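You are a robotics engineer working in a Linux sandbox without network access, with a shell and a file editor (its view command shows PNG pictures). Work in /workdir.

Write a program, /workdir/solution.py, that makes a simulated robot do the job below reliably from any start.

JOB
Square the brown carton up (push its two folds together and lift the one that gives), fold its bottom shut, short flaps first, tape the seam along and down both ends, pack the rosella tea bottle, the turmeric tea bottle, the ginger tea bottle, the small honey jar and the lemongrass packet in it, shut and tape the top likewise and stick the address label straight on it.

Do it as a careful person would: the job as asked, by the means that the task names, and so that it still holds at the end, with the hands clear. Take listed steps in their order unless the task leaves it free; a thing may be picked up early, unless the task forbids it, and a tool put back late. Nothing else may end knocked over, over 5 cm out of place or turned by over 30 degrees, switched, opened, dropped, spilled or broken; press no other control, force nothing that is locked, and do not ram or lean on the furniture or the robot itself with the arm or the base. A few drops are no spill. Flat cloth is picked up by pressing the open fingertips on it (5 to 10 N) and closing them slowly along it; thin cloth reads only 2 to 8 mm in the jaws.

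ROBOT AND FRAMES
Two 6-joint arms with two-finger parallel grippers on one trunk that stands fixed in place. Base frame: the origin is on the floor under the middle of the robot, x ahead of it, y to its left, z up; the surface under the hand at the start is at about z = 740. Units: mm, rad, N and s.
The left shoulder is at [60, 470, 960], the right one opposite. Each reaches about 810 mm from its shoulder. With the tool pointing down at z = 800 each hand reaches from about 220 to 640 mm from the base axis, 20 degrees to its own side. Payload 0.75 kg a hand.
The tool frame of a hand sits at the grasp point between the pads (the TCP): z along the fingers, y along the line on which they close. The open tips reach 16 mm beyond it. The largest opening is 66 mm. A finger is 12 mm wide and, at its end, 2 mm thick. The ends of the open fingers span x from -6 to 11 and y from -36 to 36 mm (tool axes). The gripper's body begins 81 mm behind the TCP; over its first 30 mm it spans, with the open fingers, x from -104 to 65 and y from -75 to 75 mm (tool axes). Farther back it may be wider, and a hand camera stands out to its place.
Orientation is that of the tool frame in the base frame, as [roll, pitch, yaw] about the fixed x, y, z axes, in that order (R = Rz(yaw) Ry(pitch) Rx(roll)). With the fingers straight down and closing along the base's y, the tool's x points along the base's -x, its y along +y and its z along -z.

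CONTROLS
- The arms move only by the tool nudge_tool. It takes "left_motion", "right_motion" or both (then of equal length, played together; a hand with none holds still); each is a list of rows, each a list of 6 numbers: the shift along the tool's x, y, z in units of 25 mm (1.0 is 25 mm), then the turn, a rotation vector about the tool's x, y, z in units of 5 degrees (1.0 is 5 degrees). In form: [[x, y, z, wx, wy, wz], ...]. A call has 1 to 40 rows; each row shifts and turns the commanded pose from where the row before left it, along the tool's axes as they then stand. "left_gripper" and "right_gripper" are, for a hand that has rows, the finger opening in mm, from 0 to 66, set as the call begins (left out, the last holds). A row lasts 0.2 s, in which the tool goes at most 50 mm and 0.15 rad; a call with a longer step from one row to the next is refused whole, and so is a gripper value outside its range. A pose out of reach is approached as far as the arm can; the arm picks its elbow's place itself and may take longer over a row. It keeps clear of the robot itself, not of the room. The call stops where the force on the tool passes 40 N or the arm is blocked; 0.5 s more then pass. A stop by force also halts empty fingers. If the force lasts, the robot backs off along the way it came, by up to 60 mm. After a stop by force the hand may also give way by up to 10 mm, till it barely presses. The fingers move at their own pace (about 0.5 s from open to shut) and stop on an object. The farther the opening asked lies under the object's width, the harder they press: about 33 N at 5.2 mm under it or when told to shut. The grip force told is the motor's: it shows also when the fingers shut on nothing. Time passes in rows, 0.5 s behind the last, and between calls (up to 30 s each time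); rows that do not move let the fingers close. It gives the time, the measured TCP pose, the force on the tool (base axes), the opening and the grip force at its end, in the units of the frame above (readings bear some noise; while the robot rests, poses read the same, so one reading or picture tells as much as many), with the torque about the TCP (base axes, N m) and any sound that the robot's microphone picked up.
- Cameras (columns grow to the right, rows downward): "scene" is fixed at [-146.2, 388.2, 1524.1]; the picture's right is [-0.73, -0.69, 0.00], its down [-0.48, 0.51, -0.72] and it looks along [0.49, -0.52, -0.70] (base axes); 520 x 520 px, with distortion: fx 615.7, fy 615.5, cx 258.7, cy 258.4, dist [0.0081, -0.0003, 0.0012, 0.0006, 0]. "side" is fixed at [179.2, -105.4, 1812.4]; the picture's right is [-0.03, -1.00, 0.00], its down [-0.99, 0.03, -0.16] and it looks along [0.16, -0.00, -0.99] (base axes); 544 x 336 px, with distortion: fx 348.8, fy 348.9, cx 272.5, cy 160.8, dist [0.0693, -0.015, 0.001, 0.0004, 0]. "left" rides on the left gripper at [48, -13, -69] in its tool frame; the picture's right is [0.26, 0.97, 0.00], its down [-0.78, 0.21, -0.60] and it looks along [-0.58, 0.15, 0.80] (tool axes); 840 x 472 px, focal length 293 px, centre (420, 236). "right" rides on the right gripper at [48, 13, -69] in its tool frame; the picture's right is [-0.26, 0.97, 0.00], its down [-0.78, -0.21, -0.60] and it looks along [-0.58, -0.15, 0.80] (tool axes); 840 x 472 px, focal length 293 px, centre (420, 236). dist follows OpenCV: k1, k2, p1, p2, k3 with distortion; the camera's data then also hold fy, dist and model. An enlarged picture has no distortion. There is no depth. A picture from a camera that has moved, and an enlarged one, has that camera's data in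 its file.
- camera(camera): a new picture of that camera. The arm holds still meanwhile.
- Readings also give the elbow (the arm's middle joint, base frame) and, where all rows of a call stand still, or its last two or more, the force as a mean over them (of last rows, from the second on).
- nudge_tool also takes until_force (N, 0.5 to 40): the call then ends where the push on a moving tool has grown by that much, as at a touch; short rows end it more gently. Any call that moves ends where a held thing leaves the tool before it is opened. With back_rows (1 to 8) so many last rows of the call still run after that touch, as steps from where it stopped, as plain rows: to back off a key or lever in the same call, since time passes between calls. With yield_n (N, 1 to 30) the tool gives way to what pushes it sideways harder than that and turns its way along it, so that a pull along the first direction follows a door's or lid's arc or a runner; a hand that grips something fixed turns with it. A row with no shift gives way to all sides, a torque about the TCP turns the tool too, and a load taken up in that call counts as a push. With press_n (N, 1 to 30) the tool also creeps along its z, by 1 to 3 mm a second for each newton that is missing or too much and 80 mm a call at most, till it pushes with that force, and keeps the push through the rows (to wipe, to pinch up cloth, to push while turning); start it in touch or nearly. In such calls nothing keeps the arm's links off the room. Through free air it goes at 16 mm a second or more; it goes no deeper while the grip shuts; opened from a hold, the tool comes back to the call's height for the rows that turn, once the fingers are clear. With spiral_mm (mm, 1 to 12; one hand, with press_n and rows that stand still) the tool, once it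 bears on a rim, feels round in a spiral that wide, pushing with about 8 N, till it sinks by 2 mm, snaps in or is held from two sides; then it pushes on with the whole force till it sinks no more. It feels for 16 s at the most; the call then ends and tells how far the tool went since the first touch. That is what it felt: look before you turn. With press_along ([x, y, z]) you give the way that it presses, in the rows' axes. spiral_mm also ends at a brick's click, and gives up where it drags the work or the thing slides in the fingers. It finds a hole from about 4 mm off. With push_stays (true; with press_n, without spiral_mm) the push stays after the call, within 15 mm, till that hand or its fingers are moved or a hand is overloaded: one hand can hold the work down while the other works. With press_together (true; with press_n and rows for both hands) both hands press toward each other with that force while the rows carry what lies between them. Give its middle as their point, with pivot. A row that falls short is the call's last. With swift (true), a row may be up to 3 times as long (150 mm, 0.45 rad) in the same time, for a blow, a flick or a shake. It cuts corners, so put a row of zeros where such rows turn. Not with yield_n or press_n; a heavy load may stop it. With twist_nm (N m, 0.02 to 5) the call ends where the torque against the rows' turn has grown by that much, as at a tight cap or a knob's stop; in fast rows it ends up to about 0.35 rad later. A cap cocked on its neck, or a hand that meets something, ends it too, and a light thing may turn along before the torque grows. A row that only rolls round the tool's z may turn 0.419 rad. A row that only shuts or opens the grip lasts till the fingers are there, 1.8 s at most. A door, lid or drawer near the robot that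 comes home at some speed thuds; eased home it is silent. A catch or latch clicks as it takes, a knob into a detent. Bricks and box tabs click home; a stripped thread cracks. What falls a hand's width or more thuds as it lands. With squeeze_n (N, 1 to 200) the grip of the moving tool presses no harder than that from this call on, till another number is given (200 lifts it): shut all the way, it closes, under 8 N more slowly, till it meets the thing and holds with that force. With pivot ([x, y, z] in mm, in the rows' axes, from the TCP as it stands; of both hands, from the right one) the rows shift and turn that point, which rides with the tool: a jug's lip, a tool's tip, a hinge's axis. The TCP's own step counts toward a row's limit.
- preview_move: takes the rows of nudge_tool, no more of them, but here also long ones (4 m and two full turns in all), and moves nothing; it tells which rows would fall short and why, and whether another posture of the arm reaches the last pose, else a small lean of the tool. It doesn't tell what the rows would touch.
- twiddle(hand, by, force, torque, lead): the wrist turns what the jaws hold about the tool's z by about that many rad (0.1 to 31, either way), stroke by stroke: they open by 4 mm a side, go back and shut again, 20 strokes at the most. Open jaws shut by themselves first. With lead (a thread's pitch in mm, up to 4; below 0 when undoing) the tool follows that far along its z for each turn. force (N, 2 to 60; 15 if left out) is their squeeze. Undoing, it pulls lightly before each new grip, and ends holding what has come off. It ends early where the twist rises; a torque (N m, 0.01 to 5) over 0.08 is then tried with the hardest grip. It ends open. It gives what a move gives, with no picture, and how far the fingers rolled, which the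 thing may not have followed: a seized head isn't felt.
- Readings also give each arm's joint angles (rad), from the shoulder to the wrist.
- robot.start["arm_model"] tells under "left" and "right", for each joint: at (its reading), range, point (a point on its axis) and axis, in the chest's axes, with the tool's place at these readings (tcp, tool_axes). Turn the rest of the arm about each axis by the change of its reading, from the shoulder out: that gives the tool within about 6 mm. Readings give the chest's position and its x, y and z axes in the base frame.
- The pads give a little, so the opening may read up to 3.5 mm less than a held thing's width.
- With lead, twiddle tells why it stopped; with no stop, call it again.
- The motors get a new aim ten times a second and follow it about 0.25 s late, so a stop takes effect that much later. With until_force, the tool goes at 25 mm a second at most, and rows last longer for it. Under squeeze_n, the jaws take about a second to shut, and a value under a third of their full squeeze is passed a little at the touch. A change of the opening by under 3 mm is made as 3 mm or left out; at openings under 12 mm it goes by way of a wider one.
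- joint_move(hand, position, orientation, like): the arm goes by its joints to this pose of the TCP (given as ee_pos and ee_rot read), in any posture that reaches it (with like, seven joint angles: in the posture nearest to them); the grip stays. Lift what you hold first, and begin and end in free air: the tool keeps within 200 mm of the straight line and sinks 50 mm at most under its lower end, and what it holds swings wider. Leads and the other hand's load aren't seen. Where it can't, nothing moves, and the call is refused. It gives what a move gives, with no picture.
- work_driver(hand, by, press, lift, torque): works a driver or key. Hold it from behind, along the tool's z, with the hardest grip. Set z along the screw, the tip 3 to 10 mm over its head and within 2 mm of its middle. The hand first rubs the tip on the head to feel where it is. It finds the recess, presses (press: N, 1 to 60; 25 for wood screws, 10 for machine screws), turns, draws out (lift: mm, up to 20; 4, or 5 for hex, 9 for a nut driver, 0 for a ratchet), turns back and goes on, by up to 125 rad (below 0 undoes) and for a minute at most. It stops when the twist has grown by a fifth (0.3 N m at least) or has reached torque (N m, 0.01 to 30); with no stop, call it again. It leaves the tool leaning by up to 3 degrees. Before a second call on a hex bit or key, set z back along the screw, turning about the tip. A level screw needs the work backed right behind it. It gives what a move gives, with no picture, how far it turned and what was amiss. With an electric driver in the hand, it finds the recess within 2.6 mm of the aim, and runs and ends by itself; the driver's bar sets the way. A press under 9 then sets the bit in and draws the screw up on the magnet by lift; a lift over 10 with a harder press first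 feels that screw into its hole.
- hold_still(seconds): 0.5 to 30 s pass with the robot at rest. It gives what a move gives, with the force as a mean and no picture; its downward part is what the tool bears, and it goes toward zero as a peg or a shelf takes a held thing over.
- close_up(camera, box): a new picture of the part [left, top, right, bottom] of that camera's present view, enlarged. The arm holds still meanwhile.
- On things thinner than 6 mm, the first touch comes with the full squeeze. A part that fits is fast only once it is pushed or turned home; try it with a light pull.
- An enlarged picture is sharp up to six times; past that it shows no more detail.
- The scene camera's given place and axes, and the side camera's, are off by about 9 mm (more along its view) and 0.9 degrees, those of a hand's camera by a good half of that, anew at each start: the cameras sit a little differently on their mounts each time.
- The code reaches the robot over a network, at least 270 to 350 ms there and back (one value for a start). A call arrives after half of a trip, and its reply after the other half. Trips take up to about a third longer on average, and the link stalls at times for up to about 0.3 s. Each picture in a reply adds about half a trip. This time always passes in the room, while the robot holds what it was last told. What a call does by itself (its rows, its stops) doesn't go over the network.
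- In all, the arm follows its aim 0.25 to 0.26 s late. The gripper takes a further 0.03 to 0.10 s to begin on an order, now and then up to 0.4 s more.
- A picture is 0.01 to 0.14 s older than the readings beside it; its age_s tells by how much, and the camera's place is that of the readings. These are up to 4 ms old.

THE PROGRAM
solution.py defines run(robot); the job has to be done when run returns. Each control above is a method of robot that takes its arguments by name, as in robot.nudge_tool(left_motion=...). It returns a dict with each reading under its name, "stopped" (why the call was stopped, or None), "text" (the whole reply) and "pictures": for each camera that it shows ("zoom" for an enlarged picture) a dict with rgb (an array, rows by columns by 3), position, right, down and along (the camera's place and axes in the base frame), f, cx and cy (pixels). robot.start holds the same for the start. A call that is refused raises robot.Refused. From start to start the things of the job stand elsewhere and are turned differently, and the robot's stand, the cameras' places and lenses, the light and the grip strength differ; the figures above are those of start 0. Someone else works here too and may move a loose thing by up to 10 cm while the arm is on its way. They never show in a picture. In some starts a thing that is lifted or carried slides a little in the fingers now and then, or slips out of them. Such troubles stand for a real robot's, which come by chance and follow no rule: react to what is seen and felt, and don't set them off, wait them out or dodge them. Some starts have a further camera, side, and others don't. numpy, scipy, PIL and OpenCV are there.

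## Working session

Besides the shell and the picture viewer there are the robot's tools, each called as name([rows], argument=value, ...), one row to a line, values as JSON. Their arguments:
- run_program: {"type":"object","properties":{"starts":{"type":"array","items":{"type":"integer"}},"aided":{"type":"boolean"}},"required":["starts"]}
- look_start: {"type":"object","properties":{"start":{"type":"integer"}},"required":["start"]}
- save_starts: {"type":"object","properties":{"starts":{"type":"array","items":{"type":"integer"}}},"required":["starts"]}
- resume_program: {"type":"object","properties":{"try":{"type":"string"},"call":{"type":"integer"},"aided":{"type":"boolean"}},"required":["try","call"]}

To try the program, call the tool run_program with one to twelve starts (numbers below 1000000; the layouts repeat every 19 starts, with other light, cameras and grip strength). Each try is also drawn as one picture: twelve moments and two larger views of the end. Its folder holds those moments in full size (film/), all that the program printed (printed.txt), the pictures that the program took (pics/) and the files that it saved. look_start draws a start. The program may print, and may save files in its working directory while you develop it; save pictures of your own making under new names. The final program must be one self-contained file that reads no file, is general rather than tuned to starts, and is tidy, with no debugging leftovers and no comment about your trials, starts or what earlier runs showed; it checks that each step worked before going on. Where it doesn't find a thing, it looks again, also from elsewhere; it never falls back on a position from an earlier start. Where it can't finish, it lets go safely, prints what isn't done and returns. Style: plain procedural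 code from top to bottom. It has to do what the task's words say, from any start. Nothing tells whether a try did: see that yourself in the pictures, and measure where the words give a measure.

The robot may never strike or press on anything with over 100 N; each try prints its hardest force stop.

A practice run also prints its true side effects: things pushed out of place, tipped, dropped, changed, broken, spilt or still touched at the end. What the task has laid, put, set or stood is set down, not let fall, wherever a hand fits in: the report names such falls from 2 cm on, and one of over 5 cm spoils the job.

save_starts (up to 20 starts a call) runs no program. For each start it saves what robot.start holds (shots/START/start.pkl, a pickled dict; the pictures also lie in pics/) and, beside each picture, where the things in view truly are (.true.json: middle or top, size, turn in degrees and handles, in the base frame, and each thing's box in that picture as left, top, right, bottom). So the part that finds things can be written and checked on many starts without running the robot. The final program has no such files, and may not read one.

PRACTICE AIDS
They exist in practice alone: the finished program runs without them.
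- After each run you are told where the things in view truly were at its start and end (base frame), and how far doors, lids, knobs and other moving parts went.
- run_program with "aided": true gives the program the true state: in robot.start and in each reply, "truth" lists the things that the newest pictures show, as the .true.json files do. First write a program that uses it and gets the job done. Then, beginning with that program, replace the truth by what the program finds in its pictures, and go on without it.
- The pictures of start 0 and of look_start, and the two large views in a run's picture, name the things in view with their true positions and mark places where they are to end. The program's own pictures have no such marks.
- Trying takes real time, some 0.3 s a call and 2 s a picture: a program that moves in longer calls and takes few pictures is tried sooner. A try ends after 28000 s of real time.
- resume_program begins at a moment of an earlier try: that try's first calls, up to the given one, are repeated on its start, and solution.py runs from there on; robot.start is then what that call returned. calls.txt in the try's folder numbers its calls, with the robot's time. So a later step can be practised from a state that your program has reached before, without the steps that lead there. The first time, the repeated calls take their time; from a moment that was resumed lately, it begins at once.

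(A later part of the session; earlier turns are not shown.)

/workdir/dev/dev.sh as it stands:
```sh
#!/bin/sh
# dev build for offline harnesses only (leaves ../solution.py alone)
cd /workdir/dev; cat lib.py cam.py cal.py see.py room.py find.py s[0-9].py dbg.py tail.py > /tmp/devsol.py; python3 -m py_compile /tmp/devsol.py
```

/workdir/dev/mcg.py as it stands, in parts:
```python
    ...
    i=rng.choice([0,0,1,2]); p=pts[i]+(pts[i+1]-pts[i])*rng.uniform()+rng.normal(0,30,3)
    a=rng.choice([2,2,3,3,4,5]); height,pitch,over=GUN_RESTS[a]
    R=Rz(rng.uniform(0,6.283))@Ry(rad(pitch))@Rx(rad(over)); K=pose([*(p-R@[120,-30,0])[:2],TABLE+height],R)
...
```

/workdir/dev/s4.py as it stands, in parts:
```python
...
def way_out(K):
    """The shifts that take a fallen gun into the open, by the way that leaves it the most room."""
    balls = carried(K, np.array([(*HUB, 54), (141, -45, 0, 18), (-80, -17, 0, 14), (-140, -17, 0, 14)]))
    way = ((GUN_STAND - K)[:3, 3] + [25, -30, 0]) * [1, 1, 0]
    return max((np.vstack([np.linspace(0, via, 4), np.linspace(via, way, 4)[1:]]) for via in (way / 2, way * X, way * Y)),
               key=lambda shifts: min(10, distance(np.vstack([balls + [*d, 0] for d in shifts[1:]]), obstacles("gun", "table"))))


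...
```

```bash
cd /workdir; grep -v "^overturned\|^handle" runs/117_start131/log.txt | cut -c1-170 | tail -n +16
```

```text
carton 0.48 #150 (354,-163,67) shear 3 flaps [ 52  55  92 104] | off [ 54.5 142.6   5.5] yaw -0.6 th 89 [51.8, 51.7, 97.3, 88.1]
----- 0 1.2
gun gripped #157 t=2048 |r [ 426 -643  763] e=[ 0 -2  0] F=[ 3 -2  8] g=21.6
gun 0.28 0.53 [ 500.3 -317.5  789.5] -166 (array([ 501. , -317.6,  789. ]), -166.0, 90)
plan 4.0 -14
drag gun [-100. -202.   -0.] 0 15
dragged #178 t=2110 |r [ 365 -528  863] e=[-3 -1 -1] F=[7 2 8] g=36.0
TROUBLE the tape gun had to be dragged into reach
gun 0.25 0.53 [ 396.4 -521.6  789.5] -164 (array([ 397.1, -521.6,  789. ]), -166.0, 90)
plan 0.0 25
gun gripped #192 t=2138 |r [ 474 -498  785] e=[-1  1 -1] F=[ 4 -1  4] g=33.6
tipped #193 t=2144 |r [ 468 -461  791] e=[ 0  2 -1] F=[-4 -2  0] g=33.6
     gun [ 389.1 -480.6  793. ] -178.0 49
gun 0.86 0.71 [ 379.6 -453.   769. ] 155 (array([ 380.1, -453.6,  769. ]), 155.0, 0)
plan 2.7 46
gun gripped #206 t=2167 |r [ 485 -482  762] e=[-1  2  0] F=[-1  0  3] g=21.6
across #208 t=2184 |r [ 473 -488 1056] e=[-1 -2 -1] F=[ 9 -1 -2] g=21.9
     gun [ 517.1 -460.6  942. ] 10.0 72
laid #210 t=2195 |r [ 270 -528  771] e=[-1  1 -1] F=[-6  0  1] g=21.9
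     gun [ 369.1 -489.6  771. ] 12.0 1
gun 0.84 0.73 [ 368.7 -489.3  769. ] 12 (array([ 369.1, -490.6,  769. ]), 12.0, 0)
gun gripped #224 t=2220 |r [ 316 -520  763] e=[ 0 -2  0] F=[2 0 5] g=21.6
gun 0.67 0.63 [ 465.3 -596.5  769. ] 32 (array([ 466.1, -597.6,  769. ]), 32.0, 0)
----- 1 1.8
gun gripped #241 t=2257 |r [ 424 -643  762] e=[-1 -1 -1] F=[ 1 -1  4] g=21.6
gun 0.45 0.49 [ 633.4 -297.5  789.5] 168 (array([ 626. , -289.6,  821. ]), 174.0, 90)
plan 7.0 -1000
drag gun [-233. -223.   -0.] 4 4
dragged #263 t=2330 |r [ 361 -519  862] e=[-5 -3  0] F=[-4  2 12] g=36.0
TROUBLE the tape gun had to be dragged into reach
gun 0.25 0.31 [ 398.2 -490.9  827. ] -164 (array([ 401.1, -499.6,  827. ]), -147.0, 90)
gun 0.24 0.3 [ 394.  -485.1  827. ] -161 (array([ 401.1, -499.6,  827. ]), -147.0, 90)
gun 0.24 0.3 [ 394.  -485.1  827. ] -161 (array([ 401.1, -499.6,  827. ]), -147.0, 90)
gun 0.24 0.3 [ 394.  -485.1  827. ] -161 (array([ 401.1, -499.6,  827. ]), -147.0, 90)
gun 0.15 0.5 [ 400.7 -499.4  827. ] -146 (array([ 401.1, -499.6,  827. ]), -147.0, 90)
plan 0.0 25
gun gripped #293 t=2404 |r [ 433 -477  904] e=[ 0  0 -1] F=[-3  0  3] g=33.6
tipped #294 t=2410 |r [ 367 -400  879] e=[-1  2 -1] F=[0 0 0] g=33.6
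     gun [ 362.1 -463.6  820. ] -110.0 48
gun 0.83 0.71 [ 350.4 -446.8  769. ] -106 (array([ 351.1, -447.7,  769. ]), -106.0, 0)
plan 6.3 24
gun gripped #307 t=2435 |r [ 364 -336  762] e=[0 0 0] F=[-3 -2  4] g=21.6
across #309 t=2450 |r [ 472 -487 1057] e=[-2 -1  0] F=[10 -1 -2] g=21.9
     gun [ 521.1 -457.6  943. ] 11.0 72
laid #311 t=2460 |r [ 272 -529  771] e=[ 0  0 -1] F=[-3  1  2] g=21.6
     gun [ 378.1 -488.6  772. ] 12.0 2
gun 0.86 0.73 [ 376.7 -490.1  769. ] 12 (array([ 377.1, -491.6,  769. ]), 12.0, 0)
gun gripped #325 t=2485 |r [ 323 -519  762] e=[ 0 -1 -1] F=[-2 -1  6] g=21.6
gun 0.67 0.63 [ 466.6 -595.4  769. ] 31 (array([ 467.1, -596.6,  769. ]), 31.0, 0)
----- 2 0.9
gun gripped #342 t=2521 |r [ 426 -641  762] e=[ 0 -1 -1] F=[0 0 3] g=21.6
gun 0.3 0.57 [ 515.4 -239.5  789.5] -129 (array([ 514. , -241.6,  789. ]), -129.0, 90)
plan 0.0 8
gun gripped #362 t=2575 |r [ 564 -176  782] e=[-2  0 -4] F=[-2 -2  5] g=33.6
tipped #365 t=2594 |r [ 422 -435  792] e=[ 0 -1  0] F=[2 1 1] g=33.6
     gun [ 367.1 -497.6  794. ] -142.0 48
gun 0.81 0.7 [ 342.3 -480.7  769. ] -167 (array([ 343.1, -480.7,  769. ]), -168.0, 0)
plan 3.4 46
gun gripped #379 t=2621 |r [ 445 -439  762] e=[-1  1  0] F=[1 0 3] g=21.6
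across #381 t=2639 |r [ 473 -487 1057] e=[ 0 -1  0] F=[ 8 -1 -1] g=21.9
     gun [ 510.1 -460.6  945. ] 10.0 79
laid #383 t=2649 |r [ 272 -529  773] e=[0 0 1] F=[-4  1  1] g=21.9
     gun [ 374.1 -489.6  774. ] 12.0 3
gun 0.85 0.73 [ 373.9 -491.3  769. ] 13 (array([ 374.1, -492.6,  769. ]), 13.0, 0)
gun gripped #397 t=2675 |r [ 321 -522  763] e=[ 0 -1  0] F=[-1  1  1] g=21.6
gun 0.67 0.63 [ 465.2 -596.7  769. ] 32 (array([ 466.1, -598.6,  769. ]), 32.0, 0)
----- 3 1.5
gun gripped #414 t=2711 |r [ 425 -643  763] e=[ 0 -1  0] F=[2 0 5] g=21.6
gun 0.25 0.5 [ 534.1 -387.1  767. ] 178 (array([ 535.1, -387.6,  767. ]), 178.0, 176)
plan 7.5 -24
drag gun [-134. -133.    0.] 0 15
dragged #435 t=2776 |r [ 367 -516  814] e=[-2 -6 -1] F=[ 7 -1  7] g=35.7
TROUBLE the tape gun had to be dragged into reach
gun 0.35 0.54 [ 403.2 -534.6  767. ] 177 (array([ 404.1, -536.6,  767. ]), 177.0, 176)
plan 0.5 38
gun gripped #451 t=2809 |r [ 513 -556  762] e=[-1  1  0] F=[1 0 4] g=21.9
across #453 t=2824 |r [ 474 -487 1057] e=[ 0 -1  0] F=[ 9 -1 -2] g=21.6
     gun [ 493.1 -465.6  937. ] 7.0 79
laid #455 t=2834 |r [ 272 -530  792] e=[0 0 0] F=[-4  2  0] g=21.9
     gun [ 379.1 -489.6  771. ] 12.0 1
gun 0.85 0.73 [ 377.7 -488.6  769. ] 12 (array([ 378.1, -489.6,  769. ]), 12.0, 0)
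gun gripped #470 t=2862 |r [ 325 -519  763] e=[ 0 -1  0] F=[0 1 1] g=21.6
gun 0.67 0.63 [ 465.7 -595.   769. ] 31 (array([ 466.1, -596.6,  769. ]), 31.0, 0)
----- 4 0.7
gun gripped #487 t=2899 |r [ 425 -641  762] e=[ 0 -1 -1] F=[-1  0  2] g=21.6
gun 0.3 0.54 [ 563.8 -301.4  789.5] -139 (array([ 562. , -303.6,  789. ]), -140.0, 90)
plan 4.0 -14
drag gun [-164. -219.   -0.] 0 15
dragged #508 t=2961 |r [ 367 -550  856] e=[-9 -7 -8] F=[ 7 -1 -2] g=35.7
TROUBLE the tape gun had to be dragged into reach
gun 0.32 0.54 [ 580.5 -301.7  789.5] -128 (array([ 580. , -303.6,  789. ]), -129.0, 90)
plan 4.0 -1000
drag gun [-180. -218.   -0.] 1 15
dragged #524 t=2999 |r [ 371 -552  856] e=[-9 -7 -8] F=[ 7 -2 -2] g=35.7
TROUBLE the tape gun had to be dragged into reach
gun 0.3 0.53 [ 587.4 -284.2  789.5] -124 (array([ 587. , -285.6,  789. ]), -124.0, 90)
plan 7.0 -76
drag gun [-187. -236.   -0.] 1 15
dragged #541 t=3039 |r [ 373 -553  856] e=[-8 -6 -8] F=[ 7 -1 -2] g=35.7
TROUBLE the tape gun had to be dragged into reach
gun 0.23 0.55 [ 557.4 -328.5  817. ] -124 (array([ 558.1, -328.6,  817. ]), -124.0, 90)
plan 0.0 20
gun gripped #558 t=3070 |r [ 591 -274  870] e=[-1  0 -3] F=[1 0 4] g=33.6
tipped #560 t=3084 |r [ 357 -411  857] e=[0 3 0] F=[2 0 1] g=33.6
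     gun [ 353.1 -482.7  814. ] -105.0 48
gun 0.83 0.71 [ 344.8 -464.6  769. ] -119 (array([ 345.1, -464.7,  769. ]), -119.0, 0)
plan 2.5 23
gun gripped #574 t=3111 |r [ 381 -360  762] e=[-2  0  0] F=[1 0 2] g=21.6
across #576 t=3126 |r [ 472 -487 1057] e=[-1  0  0] F=[ 9 -1 -3] g=21.9
     gun [ 518.1 -459.6  946. ] 10.0 74
laid #578 t=3136 |r [ 271 -528  771] e=[ 0  1 -1] F=[-4  0  2] g=21.6
     gun [ 375.1 -488.6  773. ] 11.0 3
gun 0.85 0.73 [ 373.6 -490.3  769. ] 10 (array([ 374.1, -491.6,  769. ]), 10.0, 0)
gun gripped #592 t=3161 |r [ 320 -518  763] e=[ 1 -1  0] F=[-2 -1  2] g=21.6
gun 0.67 0.63 [ 465.9 -595.1  769. ] 32 (array([ 467.1, -596.6,  769. ]), 32.0, 0)
carton 0.28 #610 (336,-140,57) shear 6 flaps [70 70 90 90] | off [103.1 128.8   5.5] yaw 7.4 th 89 [51.7, 51.6, 97.1, 88.0]
carton 0.55 #610 (315,-140,50) shear -0 flaps [ 55  55  90 102] | off [ 97.3 119.4   5.5] yaw -0.2 th 89 [51.7, 51.6, 97.1, 88.0]
== 8 taping the top 610 3194
gun gripped #617 t=3212 |r [ 424 -641  763] e=[-2 -1  0] F=[0 0 3] g=21.6
gauge [-2.   9.3  1.  -0. ] 0.53
     gun off: centre [1.  0.9 0.2] roller [ 0.2 -1.4  1.6]
hold #631 t=3247 |l [ 285 -114  892] e=[-2 -2 -1] F=[ 0  1 24] g=65.4
    C=[ 268 -200  807] 140/90 bb=90 bt=90 fb=90 ft=90 lb=90 lt=97 lw=89 rt=90 rw=89
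gauge [ 0.  -0.6  0.6 -0.2] 0.56
     gun off: centre [-0.2 -0.1  0.4] roller [-1.7 -4.1  2. ]
roll #636 [-124  -51  -24] [0 0] fk [  -2 -127  -53]  true [  -1 -130  -55] g 21.6
roll #637 [-124  -51  -24] [8 0] fk [  -1 -112  -51] rip true [   1 -129  -63] g 22.8
roll #638 [-124  -29  -24] [8 0] fk [  -1 -108  -29] rip true [   2 -127  -43] g 23.1
roll #639 [-124   -7  -24] [8 0] fk [  -1 -108   -6] rip true [   3 -129  -21] g 23.1
roll #640 [-118   34    0] [0 0] fk [  -2 -119   34]  true [   2 -125   31] g 21.6
gauge [1.3 3.2 1.2 1. ] 0.56
     gun off: centre [0.9 0.4 1.1] roller [-0.3 -2.9  3.3]
roll #644 [-101   13    0] [0 0] fk [  -2 -103   13]  true [   0 -105   12] g 21.6
roll #645 [-101   13    0] [ 1 -8] fk [  -4 -100    7]  true [  -4 -102    7] g 21.6
roll #646 [-101    7    0] [ 1 -8] fk [  0 -97   7] rip true [  2 -97   8] g 21.6
roll #647 [-80   7   0] [ 1 -8] fk [ -1 -81   7] rip true [  1 -80   7] g 21.6
roll #648 [-48   7   0] [ 1 -8] fk [  0 -48   7] rip true [  0 -48   7] g 21.6
hold #653 t=3291 |l [360 -98 893] e=[ 0  1 -2] F=[-3  5 21] g=0.0
    C=[ 268 -200  807] 140/90 bb=90 bt=90 fb=90 ft=91 lb=90 lt=97 lw=89 rt=94 rw=89
roll #654 [-10   7   0] [ 1 -8] fk [-1 -9  7] rip true [-2 -6  8] g 21.6
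roll #655 [30  7  0] [ 1 -8] fk [-2 28  7] rip true [-2 29  7] g 21.6
roll #656 [70  7  0] [ 1 -8] fk [ 0 68  7] rip, rip true [ 0 69  7] g 21.6
roll #657 [100   7   0] [ 1 -8] fk [  0 100   7] rip true [  2 102   8] g 21.6
roll #658 [116   7   0] [ 1 -8] fk [ -2 111   4]  true [ -2 113   4] g 21.6
roll #660 [138  18  60] [0 0] fk [ -4 139  15]  true [ -4 140  15] g 21.6
gauge [-0.5 -2.7 -1.5 -0.7] 0.57
     gun off: centre [-0.6  1.3  0.3] roller [-1.   0.3  2. ]
roll #664 [140   0  60] [0 0] fk [ -3 140   0]  true [ -2 139  -1] g 21.6
roll #665 [124 -20  60] [0 0] fk [ -3 125 -21]  true [ -2 123 -21] g 21.6
roll #666 [124 -20  60] [-8  0] fk [  0 120 -15] rip true [ -2 123 -21] g 22.2
roll #667 [124 -38  60] [-8  0] fk [ -1 116 -30]  true [ -3 123 -41] g 22.5
roll #668 [124 -38  60] [-9.5  0. ] fk [  0 113 -30] rip true [ -3 124 -44] g 22.8
roll #669 [124 -58  60] [-9.5  0. ] fk [ -1 112 -48]  true [ -3 123 -63] g 22.8
roll #670 [124 -58  60] [-11.   0.] fk [  0 110 -49]  true [ -2 122 -66] g 23.1
roll #671 [124 -58  48] [-6.5  0. ] fk [ -1 107 -51]  true [ -3 124 -67] g 23.1
roll #672 [124 -58  40] [-6.5  0. ] fk [  0 106 -50] snap true [ -3 126 -63] g 23.1
gauge [ 2.8  2.3  0.7 -1.7] 0.52
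     gun off: centre [0.4 0.5 0.7] roller [-0.5 -2.   3. ]
gun 0.66 0.63 [ 461.4 -601.1  769. ] 32 (array([ 462.1, -602.6,  769. ]), 31.0, 0)
carton 0.40 #703 (315,-140,50) shear -1 flaps [99 70 90 90] | off [ 97.6 118.7   5.5] yaw 0.3 th 89 [90.5, 90.5, 97.1, 92.9]
taped [1.0, 1.0, 1.0]
== 9 sticking the label on 703 3404
label 0.88 0.82 (510,10,12)
label plan 0.4 (40, -15, 1)
label gripped #717 t=3432 |l [459  -2 837] e=[ 3 -3 13] F=[-7  9 14] g=1.8
     label [15.9  4.5 49.5] yaw 4.7 tilt 37
label seen 0.8 [4.  4.5] 5
press 38 #733 t=3468 |l [ 253 -129  896] e=[-1  0  0] F=[ 2 -4  3] g=0.0 |r [ 324 -193  895] e=[-1  0 -2] F=[ 3  1 11] g=43.8
    C=[ 268 -200  807] 140/90 bb=90 bt=90 fb=90 ft=90 lb=90 lt=97 lw=89 rt=92 rw=89
     label [ 4.1 -0.1  4.5] yaw -1.3 tilt 8
press 0 #736 t=3474 |l [ 253 -128  893] e=[-1  0 -3] F=[ 2 -4  0] g=0.0 |r [ 295 -169  895] e=[ 0  0 -1] F=[ 4  2 14] g=43.8
    C=[ 268 -200  807] 140/90 bb=90 bt=90 fb=90 ft=90 lb=90 lt=97 lw=89 rt=92 rw=89
     label [ 4.1 -0.1  2.5] yaw -1.3 tilt 2
press -38 #742 t=3489 |l [190 -27 967] e=[-1 -1 -1] F=[ 2 -8 -4] g=12.0 |r [ 265 -146  895] e=[-1 -1 -2] F=[ 5  2 14] g=43.8
    C=[ 267 -199  807] 140/90 bb=90 bt=90 fb=90 ft=90 lb=90 lt=97 lw=89 rt=91 rw=89
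     label [ 1.3  0.2 -5.5] yaw -1.3 tilt 0
carton 0.39 #757 (316,-138,49) shear -1 flaps [90 90 90 90] | off [ 99.7 119.1   5.5] yaw -0.8 th 89 [90.4, 90.4, 97.1, 91.2]
     label [ 2.9 -1.6 -5.5] yaw -0.2 tilt 0
label seen 0.77 [ 1.  -1.5] 0
END 758 3523 MB 337
```

```bash
cd /workdir/dev; sed -i 's/+ \[25, -30, 0\]) \* \[1, 1, 0\]/+ [25, -55, 0]) * [1, 1, 0]/' s4.py; ./dev.sh; sed 's/a=rng.choice(\[2,2,3,3,4,5\]); height,pitch,over=GUN_RESTS\[a\]/a=rng.choice([0,1,6,6]); height,pitch,over=(GUN_RESTS+[(29,0,0)])[a]/' mcg.py > /tmp/mcg2.py; (timeout 250 python3 /tmp/mcg2.py 3 150 > /tmp/o.txt &  timeout 250 python3 mcg.py 2 150; wait); cat /tmp/o.txt; ./final.py; cat smoke.py | head -30; (SOL=/tmp/devsol.py ./dry2.py 3 7 > /tmp/dryA.txt 2>&1 & SOL=/tmp/devsol.py ./dry2.py 12 16 > /tmp/dryB.txt 2>&1; wait); grep -cE "TROUB|FAIL|CRASH|DRY" /tmp/dryA.txt /tmp/dryB.txt; tail -2 /tmp/dryA.txt; grep -n "note(\|keep(\|st(\"\|audit\|spy_\|#D\|truth" ../solution.py | head
```

```text
Counter({'ok': 132, 'drag ok': 16, 'none': 1, 'drag drag ': 1}) [array([ 529., -475.,  740.]), array([ 420., -467.,  878.]), array([ 455., -319.,  878.]), array([ 490., -215.,  878.])]
none 5 [576.0, -75.0] -116 185 619 -490 207
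drag drag  5 [400.0, -545.0] 75 185 600 -490 207
Counter({'ok': 117, 'drag ok': 33}) [array([ 529., -475.,  740.]), array([ 420., -467.,  878.]), array([ 455., -319.,  878.]), array([ 490., -215.,  878.])]
unused: []
find_flat undefined set() unused {'x'}
overturned_guns undefined set() unused {'x'}
find_gun undefined set() unused {'x'}
pinned undefined set() unused {'x'}
hand_over_spots undefined set() unused {'found'}
2658 lines, longest 153
def gauge_gun(): pass
def look_for_gun(): pass
def look_at_carton(*a, **k): return []
def sought(f, what, views): return G["label"]
def views_of(*a, **k): return []
def keep(*a): pass
_hs = hold_shut
def hold_shut(*a):
    try: _hs(*a)
    except Trouble as w: note("smoke", w)
def tape_top(s): roll([(s[-1], 12, 0)])
def roll(stations, push=(0, 0), step=5, **o):
    move(G["aim"]["left"], [over_seam(G["carton"]["B"], *s) for s in stations], step, **o); return "rip snap"
def holds_gun(): return True
/tmp/dryA.txt:0
/tmp/dryB.txt:0
transfer left bottle 3 0 (353,306,105) -> 0 (320,80,105) lift 30 lean 0
END 773 1937 MB 152
1691:        rest("right", "left")
1702:    rest("right")
1726:        rest("left")
1901:                    rest("left")
1905:            rest("left")
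1978:    rest("right")
2274:        rest("left")
2373:        rest("left")
2436:    rest("left")
2489:            rest("left")
```

```bash
cd /workdir/dev; mkdir -p bak118; cp lib.py cam.py cal.py see.py room.py find.py s[0-9].py dbg.py bak118/; cp ../solution.py bak118/solution_final.py; python3 -m py_compile ../solution.py; grep -c "#D\|truth" ../solution.py
```

```text
0
```

run_program(starts=[136,137,138,139,140,141,142,143,144,145,146,147])

```text
start 136: the program ran to its end; ended at 2020 s after 1027 calls; force stops 0; side effects: none; picture: runs/118_start136/film.png
truly, at the start (base frame, mm): brown carton middle [349.0, -175.0, 742.0], turned -75.0 degrees; rosella tea bottle middle [310.0, 1.0, 795.0], turned 140.0 degrees; brown carton inside top [291.0, -190.0, 818.0], turned -75.0 degrees; turmeric tea bottle middle [402.0, 162.0, 795.0], turned 49.0 degrees; ginger tea bottle middle [344.0, 283.0, 795.0], turned -18.0 degrees; small honey jar middle [407.0, 50.0, 772.0], turned -82.0 degrees; lemongrass packet middle [466.0, 251.0, 770.0], turned 174.0 degrees; address label middle [572.0, 131.0, 815.0], turned -82.0 degrees; brown carton left wall middle [340.0, -141.0, 748.0], turned to 2.0 degrees (shut 90.0, open 0.0); brown carton left bottom flap middle [243.0, -167.0, 748.0], turned to 0.0 degrees (shut 90.0, open 0.0); brown carton front bottom flap middle [249.0, -202.0, 742.0], turned to 0.0 degrees (shut 90.0, open 0.0); brown carton left top flap middle [436.0, -114.0, 748.0], turned to 0.0 degrees (shut 90.0, open 0.0); brown carton front top flap middle [449.0, -147.0, 742.0], turned to 0.0 degrees (shut 90.0, open 0.0); brown carton back wall middle [389.0, -319.0, 751.0], turned to 178.0 degrees (shut 90.0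, open 0.0); brown carton back bottom flap middle [288.0, -347.0, 751.0], turned to 0.0 degrees (shut 90.0, open 0.0); label feeder middle [598.0, 135.0, 777.0], turned -82.0 degrees
truly, at the end (base frame, mm): brown carton middle [320.0, -234.0, 807.0], turned 157.0 degrees; rosella tea bottle middle [353.0, -109.0, 799.0], turned 139.0 degrees; brown carton inside top [350.0, -164.0, 748.0], turned 157.0 degrees; turmeric tea bottle middle [335.0, -165.0, 799.0], turned 124.0 degrees; ginger tea bottle middle [339.0, -212.0, 799.0], turned -180.0 degrees; small honey jar middle [383.0, -146.0, 778.0], turned -69.0 degrees; lemongrass packet middle [302.0, -116.0, 777.0], turned -113.0 degrees; address label middle [572.0, 131.0, 815.0], turned -82.0 degrees; brown carton front top flap middle [330.0, -210.0, 900.0], turned to 45.0 degrees (shut 90.0, open 0.0); brown carton left top flap middle [415.0, -193.0, 865.0], turned to 95.9 degrees (shut 90.0, open 0.0); blue tape gun middle [459.0, -558.0, 769.0], turned 26.0 degrees; brown carton back top flap middle [365.0, -117.0, 900.0], turned to 45.9 degrees (shut 90.0, open 0.0); brown carton left wall middle [451.0, -207.0, 807.0], turned to 88.4 degrees (shut 90.0, open 0.0); brown carton right top flap middle [280.0, -133.0, 870.0], turned to 88.0 degrees (shut 90.0, open 0.0); brown carton front bottom flap middle [335.0, -199.0, 742.0], turned to 90.0 degrees (shut 90.0, open 0.0); brown carton left bottom flap middle [415.0, -193.0, 745.0], turned to 89.7 degrees (shut 90.0, open 0.0)
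truly, parts that move: brown carton left wall turns from 90 (shut) to 0 (open) degrees: 2 at the start, 2 to 135 on the way, 88.4 at the end; brown carton left bottom flap turns from 90 (shut) to 0 (open) degrees: 0 at the start, 0 to 160.1 on the way, 89.7 at the end; brown carton front bottom flap turns from 90 (shut) to 0 (open) degrees: 0 at the start, -0.1 to 90.4 on the way, 90 at the end; brown carton left top flap turns from 90 (shut) to 0 (open) degrees: 0 at the start, 0 to 165.4 on the way, 95.9 at the end; brown carton front top flap turns from 90 (shut) to 0 (open) degrees: 0 at the start, -67.1 to 89.7 on the way, 45 at the end; brown carton back wall turns from 90 (shut) to 0 (open) degrees: 178 at the start, 45 to 178 on the way, 91.6 at the end; brown carton back bottom flap turns from 90 (shut) to 0 (open) degrees: 0 at the start, -11.4 to 90.5 on the way, 90 at the end; brown carton back top flap turns from 90 (shut) to 0 (open) degrees: 0 at the start, -76.4 to 90.3 on the way, 45.9 at the end
Looking again, because the tape gun is not where it was.
Looking again, because the tape gun is not where it was.
Looking again, because the tape gun is not where it was.
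Looking again, because the tape gun is not where it was.
Looking again, because the tape gun is not where it was.
Stopped because the tape does not hold. Not done: taping the top, sticking the label on.

start 137: the program ran to its end; ended at 2167 s after 1140 calls; force stops 0; side effects: none; picture: runs/118_start137/film.png
truly, at the start (base frame, mm): brown carton middle [307.0, -240.0, 742.0], turned -79.0 degrees; rosella tea bottle middle [242.0, -38.0, 795.0], turned -93.0 degrees; brown carton inside top [249.0, -251.0, 818.0], turned -79.0 degrees; turmeric tea bottle middle [342.0, -54.0, 795.0], turned 116.0 degrees; ginger tea bottle middle [240.0, 22.0, 795.0], turned -80.0 degrees; small honey jar middle [380.0, 49.0, 772.0], turned 95.0 degrees; lemongrass packet middle [361.0, 185.0, 770.0], turned -157.0 degrees; address label middle [511.0, -7.0, 815.0], turned -122.0 degrees; brown carton back wall middle [335.0, -387.0, 751.0], turned to 178.0 degrees (shut 90.0, open 0.0); brown carton back top flap middle [437.0, -368.0, 751.0], turned to 0.0 degrees (shut 90.0, open 0.0); brown carton left wall middle [301.0, -205.0, 748.0], turned to 2.0 degrees (shut 90.0, open 0.0); brown carton front top flap middle [409.0, -221.0, 742.0], turned to 0.0 degrees (shut 90.0, open 0.0); brown carton left top flap middle [399.0, -187.0, 748.0], turned to 0.0 degrees (shut 90.0, open 0.0); label feeder middle [533.0, -21.0, 777.0], turned -122.0 degrees; brown carton back bottom flap middle [233.0, -406.0, 751.0], turned to 0.0 degrees (shut 90.0, open 0.0); brown carton front bottom flap middle [205.0, -259.0, 742.0], turned to 0.0 degrees (shut 90.0, open 0.0)
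truly, at the end (base frame, mm): brown carton middle [322.0, -237.0, 807.0], turned 155.0 degrees; rosella tea bottle middle [340.0, -212.0, 799.0], turned 88.0 degrees; brown carton inside top [355.0, -168.0, 748.0], turned 155.0 degrees; turmeric tea bottle middle [347.0, -164.0, 799.0], turned 11.0 degrees; ginger tea bottle middle [366.0, -113.0, 799.0], turned -98.0 degrees; small honey jar middle [391.0, -151.0, 778.0], turned 81.0 degrees; lemongrass packet middle [312.0, -113.0, 777.0], turned -116.0 degrees; address label middle [341.0, -197.0, 875.0], turned -113.0 degrees; brown carton front top flap middle [338.0, -203.0, 873.0], turned to 90.4 degrees (shut 90.0, open 0.0); brown carton left top flap middle [419.0, -199.0, 865.0], turned to 95.9 degrees (shut 90.0, open 0.0); brown carton left wall middle [454.0, -215.0, 807.0], turned to 88.2 degrees (shut 90.0, open 0.0); blue tape gun middle [402.0, -637.0, 769.0], turned 23.0 degrees; brown carton back top flap middle [367.0, -131.0, 873.0], turned to 90.3 degrees (shut 90.0, open 0.0); brown carton right top flap middle [287.0, -134.0, 869.0], turned to 90.5 degrees (shut 90.0, open 0.0); brown carton front bottom flap middle [338.0, -203.0, 742.0], turned to 90.0 degrees (shut 90.0, open 0.0); brown carton left bottom flap middle [419.0, -199.0, 745.0], turned to 89.7 degrees (shut 90.0, open 0.0)
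truly, parts that move: brown carton back wall turns from 90 (shut) to 0 (open) degrees: 178 at the start, 45 to 178 on the way, 91.8 at the end; brown carton back top flap turns from 90 (shut) to 0 (open) degrees: 0 at the start, -77.7 to 90.4 on the way, 90.3 at the end; brown carton left wall turns from 90 (shut) to 0 (open) degrees: 2 at the start, 2 to 135 on the way, 88.2 at the end; brown carton front top flap turns from 90 (shut) to 0 (open) degrees: 0 at the start, -66.1 to 90.5 on the way, 90.4 at the end; brown carton left top flap turns from 90 (shut) to 0 (open) degrees: 0 at the start, 0 to 164.6 on the way, 95.9 at the end; brown carton back bottom flap turns from 90 (shut) to 0 (open) degrees: 0 at the start, -9.7 to 90.5 on the way, 90 at the end; brown carton front bottom flap turns from 90 (shut) to 0 (open) degrees: 0 at the start, -1.1 to 90.4 on the way, 90 at the end; brown carton left bottom flap turns from 90 (shut) to 0 (open) degrees: 0 at the start, 0 to 163.7 on the way, 89.7 at the end
The carton is packed, taped and labelled.

start 138: the program ran to its end; ended at 2155 s after 1104 calls; force stops 1, the hardest at 44 N; side effects: none; picture: runs/118_start138/film.png
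truly, at the start (base frame, mm): brown carton middle [303.0, -240.0, 742.0], turned -93.0 degrees; rosella tea bottle middle [306.0, 74.0, 795.0], turned 113.0 degrees; brown carton inside top [244.0, -237.0, 818.0], turned -93.0 degrees; turmeric tea bottle middle [214.0, 20.0, 795.0], turned 29.0 degrees; ginger tea bottle middle [246.0, 174.0, 795.0], turned 57.0 degrees; small honey jar middle [311.0, -2.0, 772.0], turned 112.0 degrees; lemongrass packet middle [370.0, 187.0, 770.0], turned 152.0 degrees; address label middle [446.0, -7.0, 815.0], turned -108.0 degrees; label feeder middle [470.0, -15.0, 777.0], turned -108.0 degrees; brown carton left top flap middle [405.0, -210.0, 748.0], turned to 0.0 degrees (shut 90.0, open 0.0); brown carton left wall middle [305.0, -205.0, 748.0], turned to 2.0 degrees (shut 90.0, open 0.0); brown carton front top flap middle [407.0, -245.0, 742.0], turned to 0.0 degrees (shut 90.0, open 0.0); brown carton left bottom flap middle [205.0, -200.0, 748.0], turned to 0.0 degrees (shut 90.0, open 0.0); brown carton front bottom flap middle [199.0, -235.0, 742.0], turned to 0.0 degrees (shut 90.0, open 0.0); brown carton back top flap middle [400.0, -395.0, 751.0], turned to 0.0 degrees (shut 90.0, open 0.0); brown carton back wall middle [296.0, -390.0, 751.0], turned to 178.0 degrees (shut 90.0, open 0.0)
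truly, at the end (base frame, mm): brown carton middle [319.0, -234.0, 807.0], turned 157.0 degrees; rosella tea bottle middle [340.0, -209.0, 799.0], turned -35.0 degrees; brown carton inside top [350.0, -164.0, 748.0], turned 157.0 degrees; turmeric tea bottle middle [353.0, -110.0, 799.0], turned 83.0 degrees; ginger tea bottle middle [332.0, -159.0, 799.0], turned -46.0 degrees; small honey jar middle [384.0, -146.0, 778.0], turned 45.0 degrees; lemongrass packet middle [301.0, -114.0, 777.0], turned 67.0 degrees; address label middle [335.0, -191.0, 876.0], turned -112.0 degrees; brown carton front top flap middle [334.0, -199.0, 873.0], turned to 90.4 degrees (shut 90.0, open 0.0); brown carton left top flap middle [416.0, -193.0, 866.0], turned to 95.4 degrees (shut 90.0, open 0.0); blue tape gun middle [402.0, -613.0, 769.0], turned -1.0 degrees; brown carton left wall middle [451.0, -207.0, 807.0], turned to 88.7 degrees (shut 90.0, open 0.0); brown carton back top flap middle [362.0, -127.0, 873.0], turned to 90.3 degrees (shut 90.0, open 0.0); brown carton right top flap middle [281.0, -133.0, 869.0], turned to 90.5 degrees (shut 90.0, open 0.0); brown carton front bottom flap middle [334.0, -199.0, 742.0], turned to 90.0 degrees (shut 90.0, open 0.0); brown carton left bottom flap middle [416.0, -193.0, 745.0], turned to 89.7 degrees (shut 90.0, open 0.0)
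truly, parts that move: brown carton left top flap turns from 90 (shut) to 0 (open) degrees: 0 at the start, 0 to 165.8 on the way, 95.4 at the end; brown carton left wall turns from 90 (shut) to 0 (open) degrees: 2 at the start, 2 to 135 on the way, 88.7 at the end; brown carton front top flap turns from 90 (shut) to 0 (open) degrees: 0 at the start, -69.1 to 90.6 on the way, 90.4 at the end; brown carton left bottom flap turns from 90 (shut) to 0 (open) degrees: 0 at the start, 0 to 172 on the way, 89.7 at the end; brown carton front bottom flap turns from 90 (shut) to 0 (open) degrees: 0 at the start, -0.4 to 90.5 on the way, 90 at the end; brown carton back top flap turns from 90 (shut) to 0 (open) degrees: 0 at the start, -72.8 to 90.5 on the way, 90.3 at the end; brown carton back wall turns from 90 (shut) to 0 (open) degrees: 178 at the start, 45 to 178 on the way, 91.3 at the end; brown carton back bottom flap turns from 90 (shut) to 0 (open) degrees: 0 at the start, -8.2 to 90.5 on the way, 90 at the end
The carton is packed, taped and labelled.

start 139: the program ran to its end; ended at 2126 s after 1098 calls; force stops 0; side effects: none; picture: runs/118_start139/film.png
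truly, at the start (base frame, mm): brown carton middle [363.0, -175.0, 742.0], turned -90.0 degrees; rosella tea bottle middle [500.0, -28.0, 795.0], turned 103.0 degrees; brown carton inside top [303.0, -175.0, 818.0], turned -90.0 degrees; turmeric tea bottle middle [288.0, 209.0, 795.0], turned 49.0 degrees; ginger tea bottle middle [360.0, 232.0, 795.0], turned -72.0 degrees; small honey jar middle [352.0, -26.0, 772.0], turned -101.0 degrees; lemongrass packet middle [356.0, 114.0, 770.0], turned 95.0 degrees; address label middle [478.0, 75.0, 815.0], turned -90.0 degrees; label feeder middle [504.0, 75.0, 777.0], turned -90.0 degrees; brown carton left bottom flap middle [263.0, -140.0, 748.0], turned to 0.0 degrees (shut 90.0, open 0.0); brown carton left wall middle [363.0, -140.0, 748.0], turned to 2.0 degrees (shut 90.0, open 0.0); brown carton front bottom flap middle [259.0, -175.0, 742.0], turned to 0.0 degrees (shut 90.0, open 0.0); brown carton back bottom flap middle [259.0, -325.0, 751.0], turned to 0.0 degrees (shut 90.0, open 0.0); brown carton left top flap middle [463.0, -140.0, 748.0], turned to 0.0 degrees (shut 90.0, open 0.0); brown carton back wall middle [363.0, -325.0, 751.0], turned to 178.0 degrees (shut 90.0, open 0.0); brown carton front top flap middle [467.0, -175.0, 742.0], turned to 0.0 degrees (shut 90.0, open 0.0)
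truly, at the end (base frame, mm): brown carton middle [310.0, -238.0, 807.0], turned 157.0 degrees; rosella tea bottle middle [325.0, -163.0, 799.0], turned -20.0 degrees; brown carton inside top [340.0, -167.0, 748.0], turned 157.0 degrees; turmeric tea bottle middle [344.0, -113.0, 799.0], turned 67.0 degrees; ginger tea bottle middle [329.0, -214.0, 799.0], turned 125.0 degrees; small honey jar middle [372.0, -151.0, 778.0], turned -132.0 degrees; lemongrass packet middle [291.0, -119.0, 777.0], turned 66.0 degrees; address label middle [321.0, -201.0, 875.0], turned -114.0 degrees; brown carton front top flap middle [325.0, -203.0, 873.0], turned to 90.2 degrees (shut 90.0, open 0.0); brown carton left top flap middle [406.0, -196.0, 866.0], turned to 95.5 degrees (shut 90.0, open 0.0); blue tape gun middle [363.0, -569.0, 769.0], turned 11.0 degrees; brown carton left wall middle [441.0, -210.0, 807.0], turned to 88.4 degrees (shut 90.0, open 0.0); brown carton back top flap middle [352.0, -130.0, 873.0], turned to 90.3 degrees (shut 90.0, open 0.0); brown carton right top flap middle [271.0, -137.0, 869.0], turned to 90.0 degrees (shut 90.0, open 0.0); brown carton front bottom flap middle [325.0, -203.0, 742.0], turned to 90.0 degrees (shut 90.0, open 0.0); brown carton left bottom flap middle [406.0, -196.0, 745.0], turned to 89.7 degrees (shut 90.0, open 0.0)
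truly, parts that move: brown carton left bottom flap turns from 90 (shut) to 0 (open) degrees: 0 at the start, 0 to 162.7 on the way, 89.7 at the end; brown carton left wall turns from 90 (shut) to 0 (open) degrees: 2 at the start, 2 to 135 on the way, 88.4 at the end; brown carton front bottom flap turns from 90 (shut) to 0 (open) degrees: 0 at the start, 0 to 90.4 on the way, 90 at the end; brown carton back bottom flap turns from 90 (shut) to 0 (open) degrees: 0 at the start, -8 to 90.4 on the way, 90 at the end; brown carton left top flap turns from 90 (shut) to 0 (open) degrees: 0 at the start, 0 to 166.9 on the way, 95.5 at the end; brown carton back wall turns from 90 (shut) to 0 (open) degrees: 178 at the start, 45 to 178 on the way, 91.6 at the end; brown carton front top flap turns from 90 (shut) to 0 (open) degrees: 0 at the start, -69.5 to 90.4 on the way, 90.2 at the end; brown carton right wall turns from 90 (shut) to 0 (open) degrees: 2 at the start, 2 to 135 on the way, 88.4 at the end
The carton is packed, taped and labelled.

start 140: the program ran to its end; ended at 2217 s after 1178 calls; force stops 0; side effects: none; picture: runs/118_start140/film.png
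truly, at the start (base frame, mm): brown carton middle [435.0, -127.0, 742.0], turned -52.0 degrees; rosella tea bottle middle [343.0, 58.0, 795.0], turned -72.0 degrees; brown carton inside top [388.0, -163.0, 818.0], turned -52.0 degrees; turmeric tea bottle middle [323.0, 186.0, 795.0], turned -159.0 degrees; ginger tea bottle middle [353.0, 306.0, 795.0], turned 105.0 degrees; small honey jar middle [450.0, 105.0, 772.0], turned -12.0 degrees; lemongrass packet middle [451.0, 286.0, 770.0], turned -63.0 degrees; address label middle [611.0, 149.0, 815.0], turned -107.0 degrees; brown carton left bottom flap middle [335.0, -160.0, 748.0], turned to 0.0 degrees (shut 90.0, open 0.0); brown carton left wall middle [414.0, -99.0, 748.0], turned to 2.0 degrees (shut 90.0, open 0.0); brown carton front bottom flap middle [353.0, -190.0, 742.0], turned to 0.0 degrees (shut 90.0, open 0.0); brown carton left top flap middle [493.0, -37.0, 748.0], turned to 0.0 degrees (shut 90.0, open 0.0); brown carton front top flap middle [517.0, -63.0, 742.0], turned to 0.0 degrees (shut 90.0, open 0.0); brown carton back bottom flap middle [446.0, -309.0, 751.0], turned to 0.0 degrees (shut 90.0, open 0.0); brown carton back wall middle [528.0, -245.0, 751.0], turned to 178.0 degrees (shut 90.0, open 0.0); brown carton back top flap middle [609.0, -181.0, 751.0], turned to 0.0 degrees (shut 90.0, open 0.0)
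truly, at the end (base frame, mm): brown carton middle [332.0, -224.0, 807.0], turned 156.0 degrees; rosella tea bottle middle [367.0, -95.0, 799.0], turned -52.0 degrees; brown carton inside top [363.0, -154.0, 748.0], turned 156.0 degrees; turmeric tea bottle middle [345.0, -151.0, 799.0], turned 100.0 degrees; ginger tea bottle middle [344.0, -200.0, 799.0], turned 17.0 degrees; small honey jar middle [394.0, -137.0, 778.0], turned -30.0 degrees; lemongrass packet middle [315.0, -96.0, 777.0], turned 68.0 degrees; address label middle [342.0, -187.0, 875.0], turned -115.0 degrees; brown carton front top flap middle [347.0, -189.0, 873.0], turned to 90.3 degrees (shut 90.0, open 0.0); brown carton left top flap middle [426.0, -183.0, 867.0], turned to 93.9 degrees (shut 90.0, open 0.0); blue tape gun middle [528.0, -480.0, 769.0], turned 4.0 degrees; brown carton left wall middle [462.0, -197.0, 807.0], turned to 87.4 degrees (shut 90.0, open 0.0); brown carton back top flap middle [372.0, -116.0, 873.0], turned to 90.2 degrees (shut 90.0, open 0.0); brown carton right top flap middle [293.0, -121.0, 869.0], turned to 89.9 degrees (shut 90.0, open 0.0); brown carton front bottom flap middle [347.0, -189.0, 742.0], turned to 90.0 degrees (shut 90.0, open 0.0); brown carton left bottom flap middle [426.0, -183.0, 745.0], turned to 89.7 degrees (shut 90.0, open 0.0)
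truly, parts that move: brown carton left bottom flap turns from 90 (shut) to 0 (open) degrees: 0 at the start, 0 to 161.8 on the way, 89.7 at the end; brown carton left wall turns from 90 (shut) to 0 (open) degrees: 2 at the start, 2 to 135 on the way, 87.4 at the end; brown carton front bottom flap turns from 90 (shut) to 0 (open) degrees: 0 at the start, 0 to 90.5 on the way, 90 at the end; brown carton left top flap turns from 90 (shut) to 0 (open) degrees: 0 at the start, 0 to 167.1 on the way, 93.9 at the end; brown carton front top flap turns from 90 (shut) to 0 (open) degrees: 0 at the start, -74.7 to 90.4 on the way, 90.3 at the end; brown carton back bottom flap turns from 90 (shut) to 0 (open) degrees: 0 at the start, -9.1 to 90.5 on the way, 90 at the end; brown carton back wall turns from 90 (shut) to 0 (open) degrees: 178 at the start, 45 to 178 on the way, 92.6 at the end; brown carton back top flap turns from 90 (shut) to 0 (open) degrees: 0 at the start, -81 to 90.3 on the way, 90.2 at the end
The carton is packed, taped and labelled.

start 141: the program ran to its end; ended at 2591 s after 1404 calls; force stops 0; side effects: none; picture: runs/118_start141/film.png
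truly, at the start (base frame, mm): brown carton middle [390.0, -199.0, 742.0], turned -82.0 degrees; rosella tea bottle middle [256.0, 172.0, 795.0], turned -148.0 degrees; brown carton inside top [331.0, -208.0, 818.0], turned -82.0 degrees; turmeric tea bottle middle [232.0, 18.0, 795.0], turned -83.0 degrees; ginger tea bottle middle [348.0, 131.0, 795.0], turned -97.0 degrees; small honey jar middle [332.0, 15.0, 772.0], turned 35.0 degrees; lemongrass packet middle [525.0, 151.0, 770.0], turned -73.0 degrees; address label middle [458.0, 25.0, 815.0], turned -98.0 degrees; label feeder middle [484.0, 21.0, 777.0], turned -98.0 degrees; brown carton left wall middle [385.0, -165.0, 748.0], turned to 2.0 degrees (shut 90.0, open 0.0); brown carton left bottom flap middle [286.0, -179.0, 748.0], turned to 0.0 degrees (shut 90.0, open 0.0); brown carton front bottom flap middle [287.0, -214.0, 742.0], turned to 0.0 degrees (shut 90.0, open 0.0); brown carton back wall middle [411.0, -348.0, 751.0], turned to 178.0 degrees (shut 90.0, open 0.0); brown carton back bottom flap middle [308.0, -362.0, 751.0], turned to 0.0 degrees (shut 90.0, open 0.0); brown carton left top flap middle [484.0, -151.0, 748.0], turned to 0.0 degrees (shut 90.0, open 0.0); brown carton front top flap middle [493.0, -185.0, 742.0], turned to 0.0 degrees (shut 90.0, open 0.0)
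truly, at the end (base frame, mm): brown carton middle [310.0, -236.0, 807.0], turned 158.0 degrees; rosella tea bottle middle [338.0, -106.0, 799.0], turned 120.0 degrees; brown carton inside top [339.0, -165.0, 748.0], turned 158.0 degrees; turmeric tea bottle middle [331.0, -216.0, 799.0], turned 8.0 degrees; ginger tea bottle middle [322.0, -162.0, 799.0], turned -149.0 degrees; small honey jar middle [369.0, -149.0, 778.0], turned 159.0 degrees; lemongrass packet middle [289.0, -115.0, 777.0], turned -111.0 degrees; address label middle [318.0, -194.0, 876.0], turned -111.0 degrees; brown carton front top flap middle [324.0, -200.0, 873.0], turned to 90.2 degrees (shut 90.0, open 0.0); brown carton left top flap middle [404.0, -193.0, 864.0], turned to 97.6 degrees (shut 90.0, open 0.0); blue tape gun middle [460.0, -571.0, 769.0], turned 23.0 degrees; brown carton left wall middle [439.0, -205.0, 807.0], turned to 87.4 degrees (shut 90.0, open 0.0); brown carton back top flap middle [347.0, -126.0, 873.0], turned to 90.2 degrees (shut 90.0, open 0.0); brown carton right top flap middle [268.0, -134.0, 869.0], turned to 89.9 degrees (shut 90.0, open 0.0); brown carton front bottom flap middle [324.0, -200.0, 742.0], turned to 90.0 degrees (shut 90.0, open 0.0); brown carton left bottom flap middle [403.0, -192.0, 745.0], turned to 89.7 degrees (shut 90.0, open 0.0)
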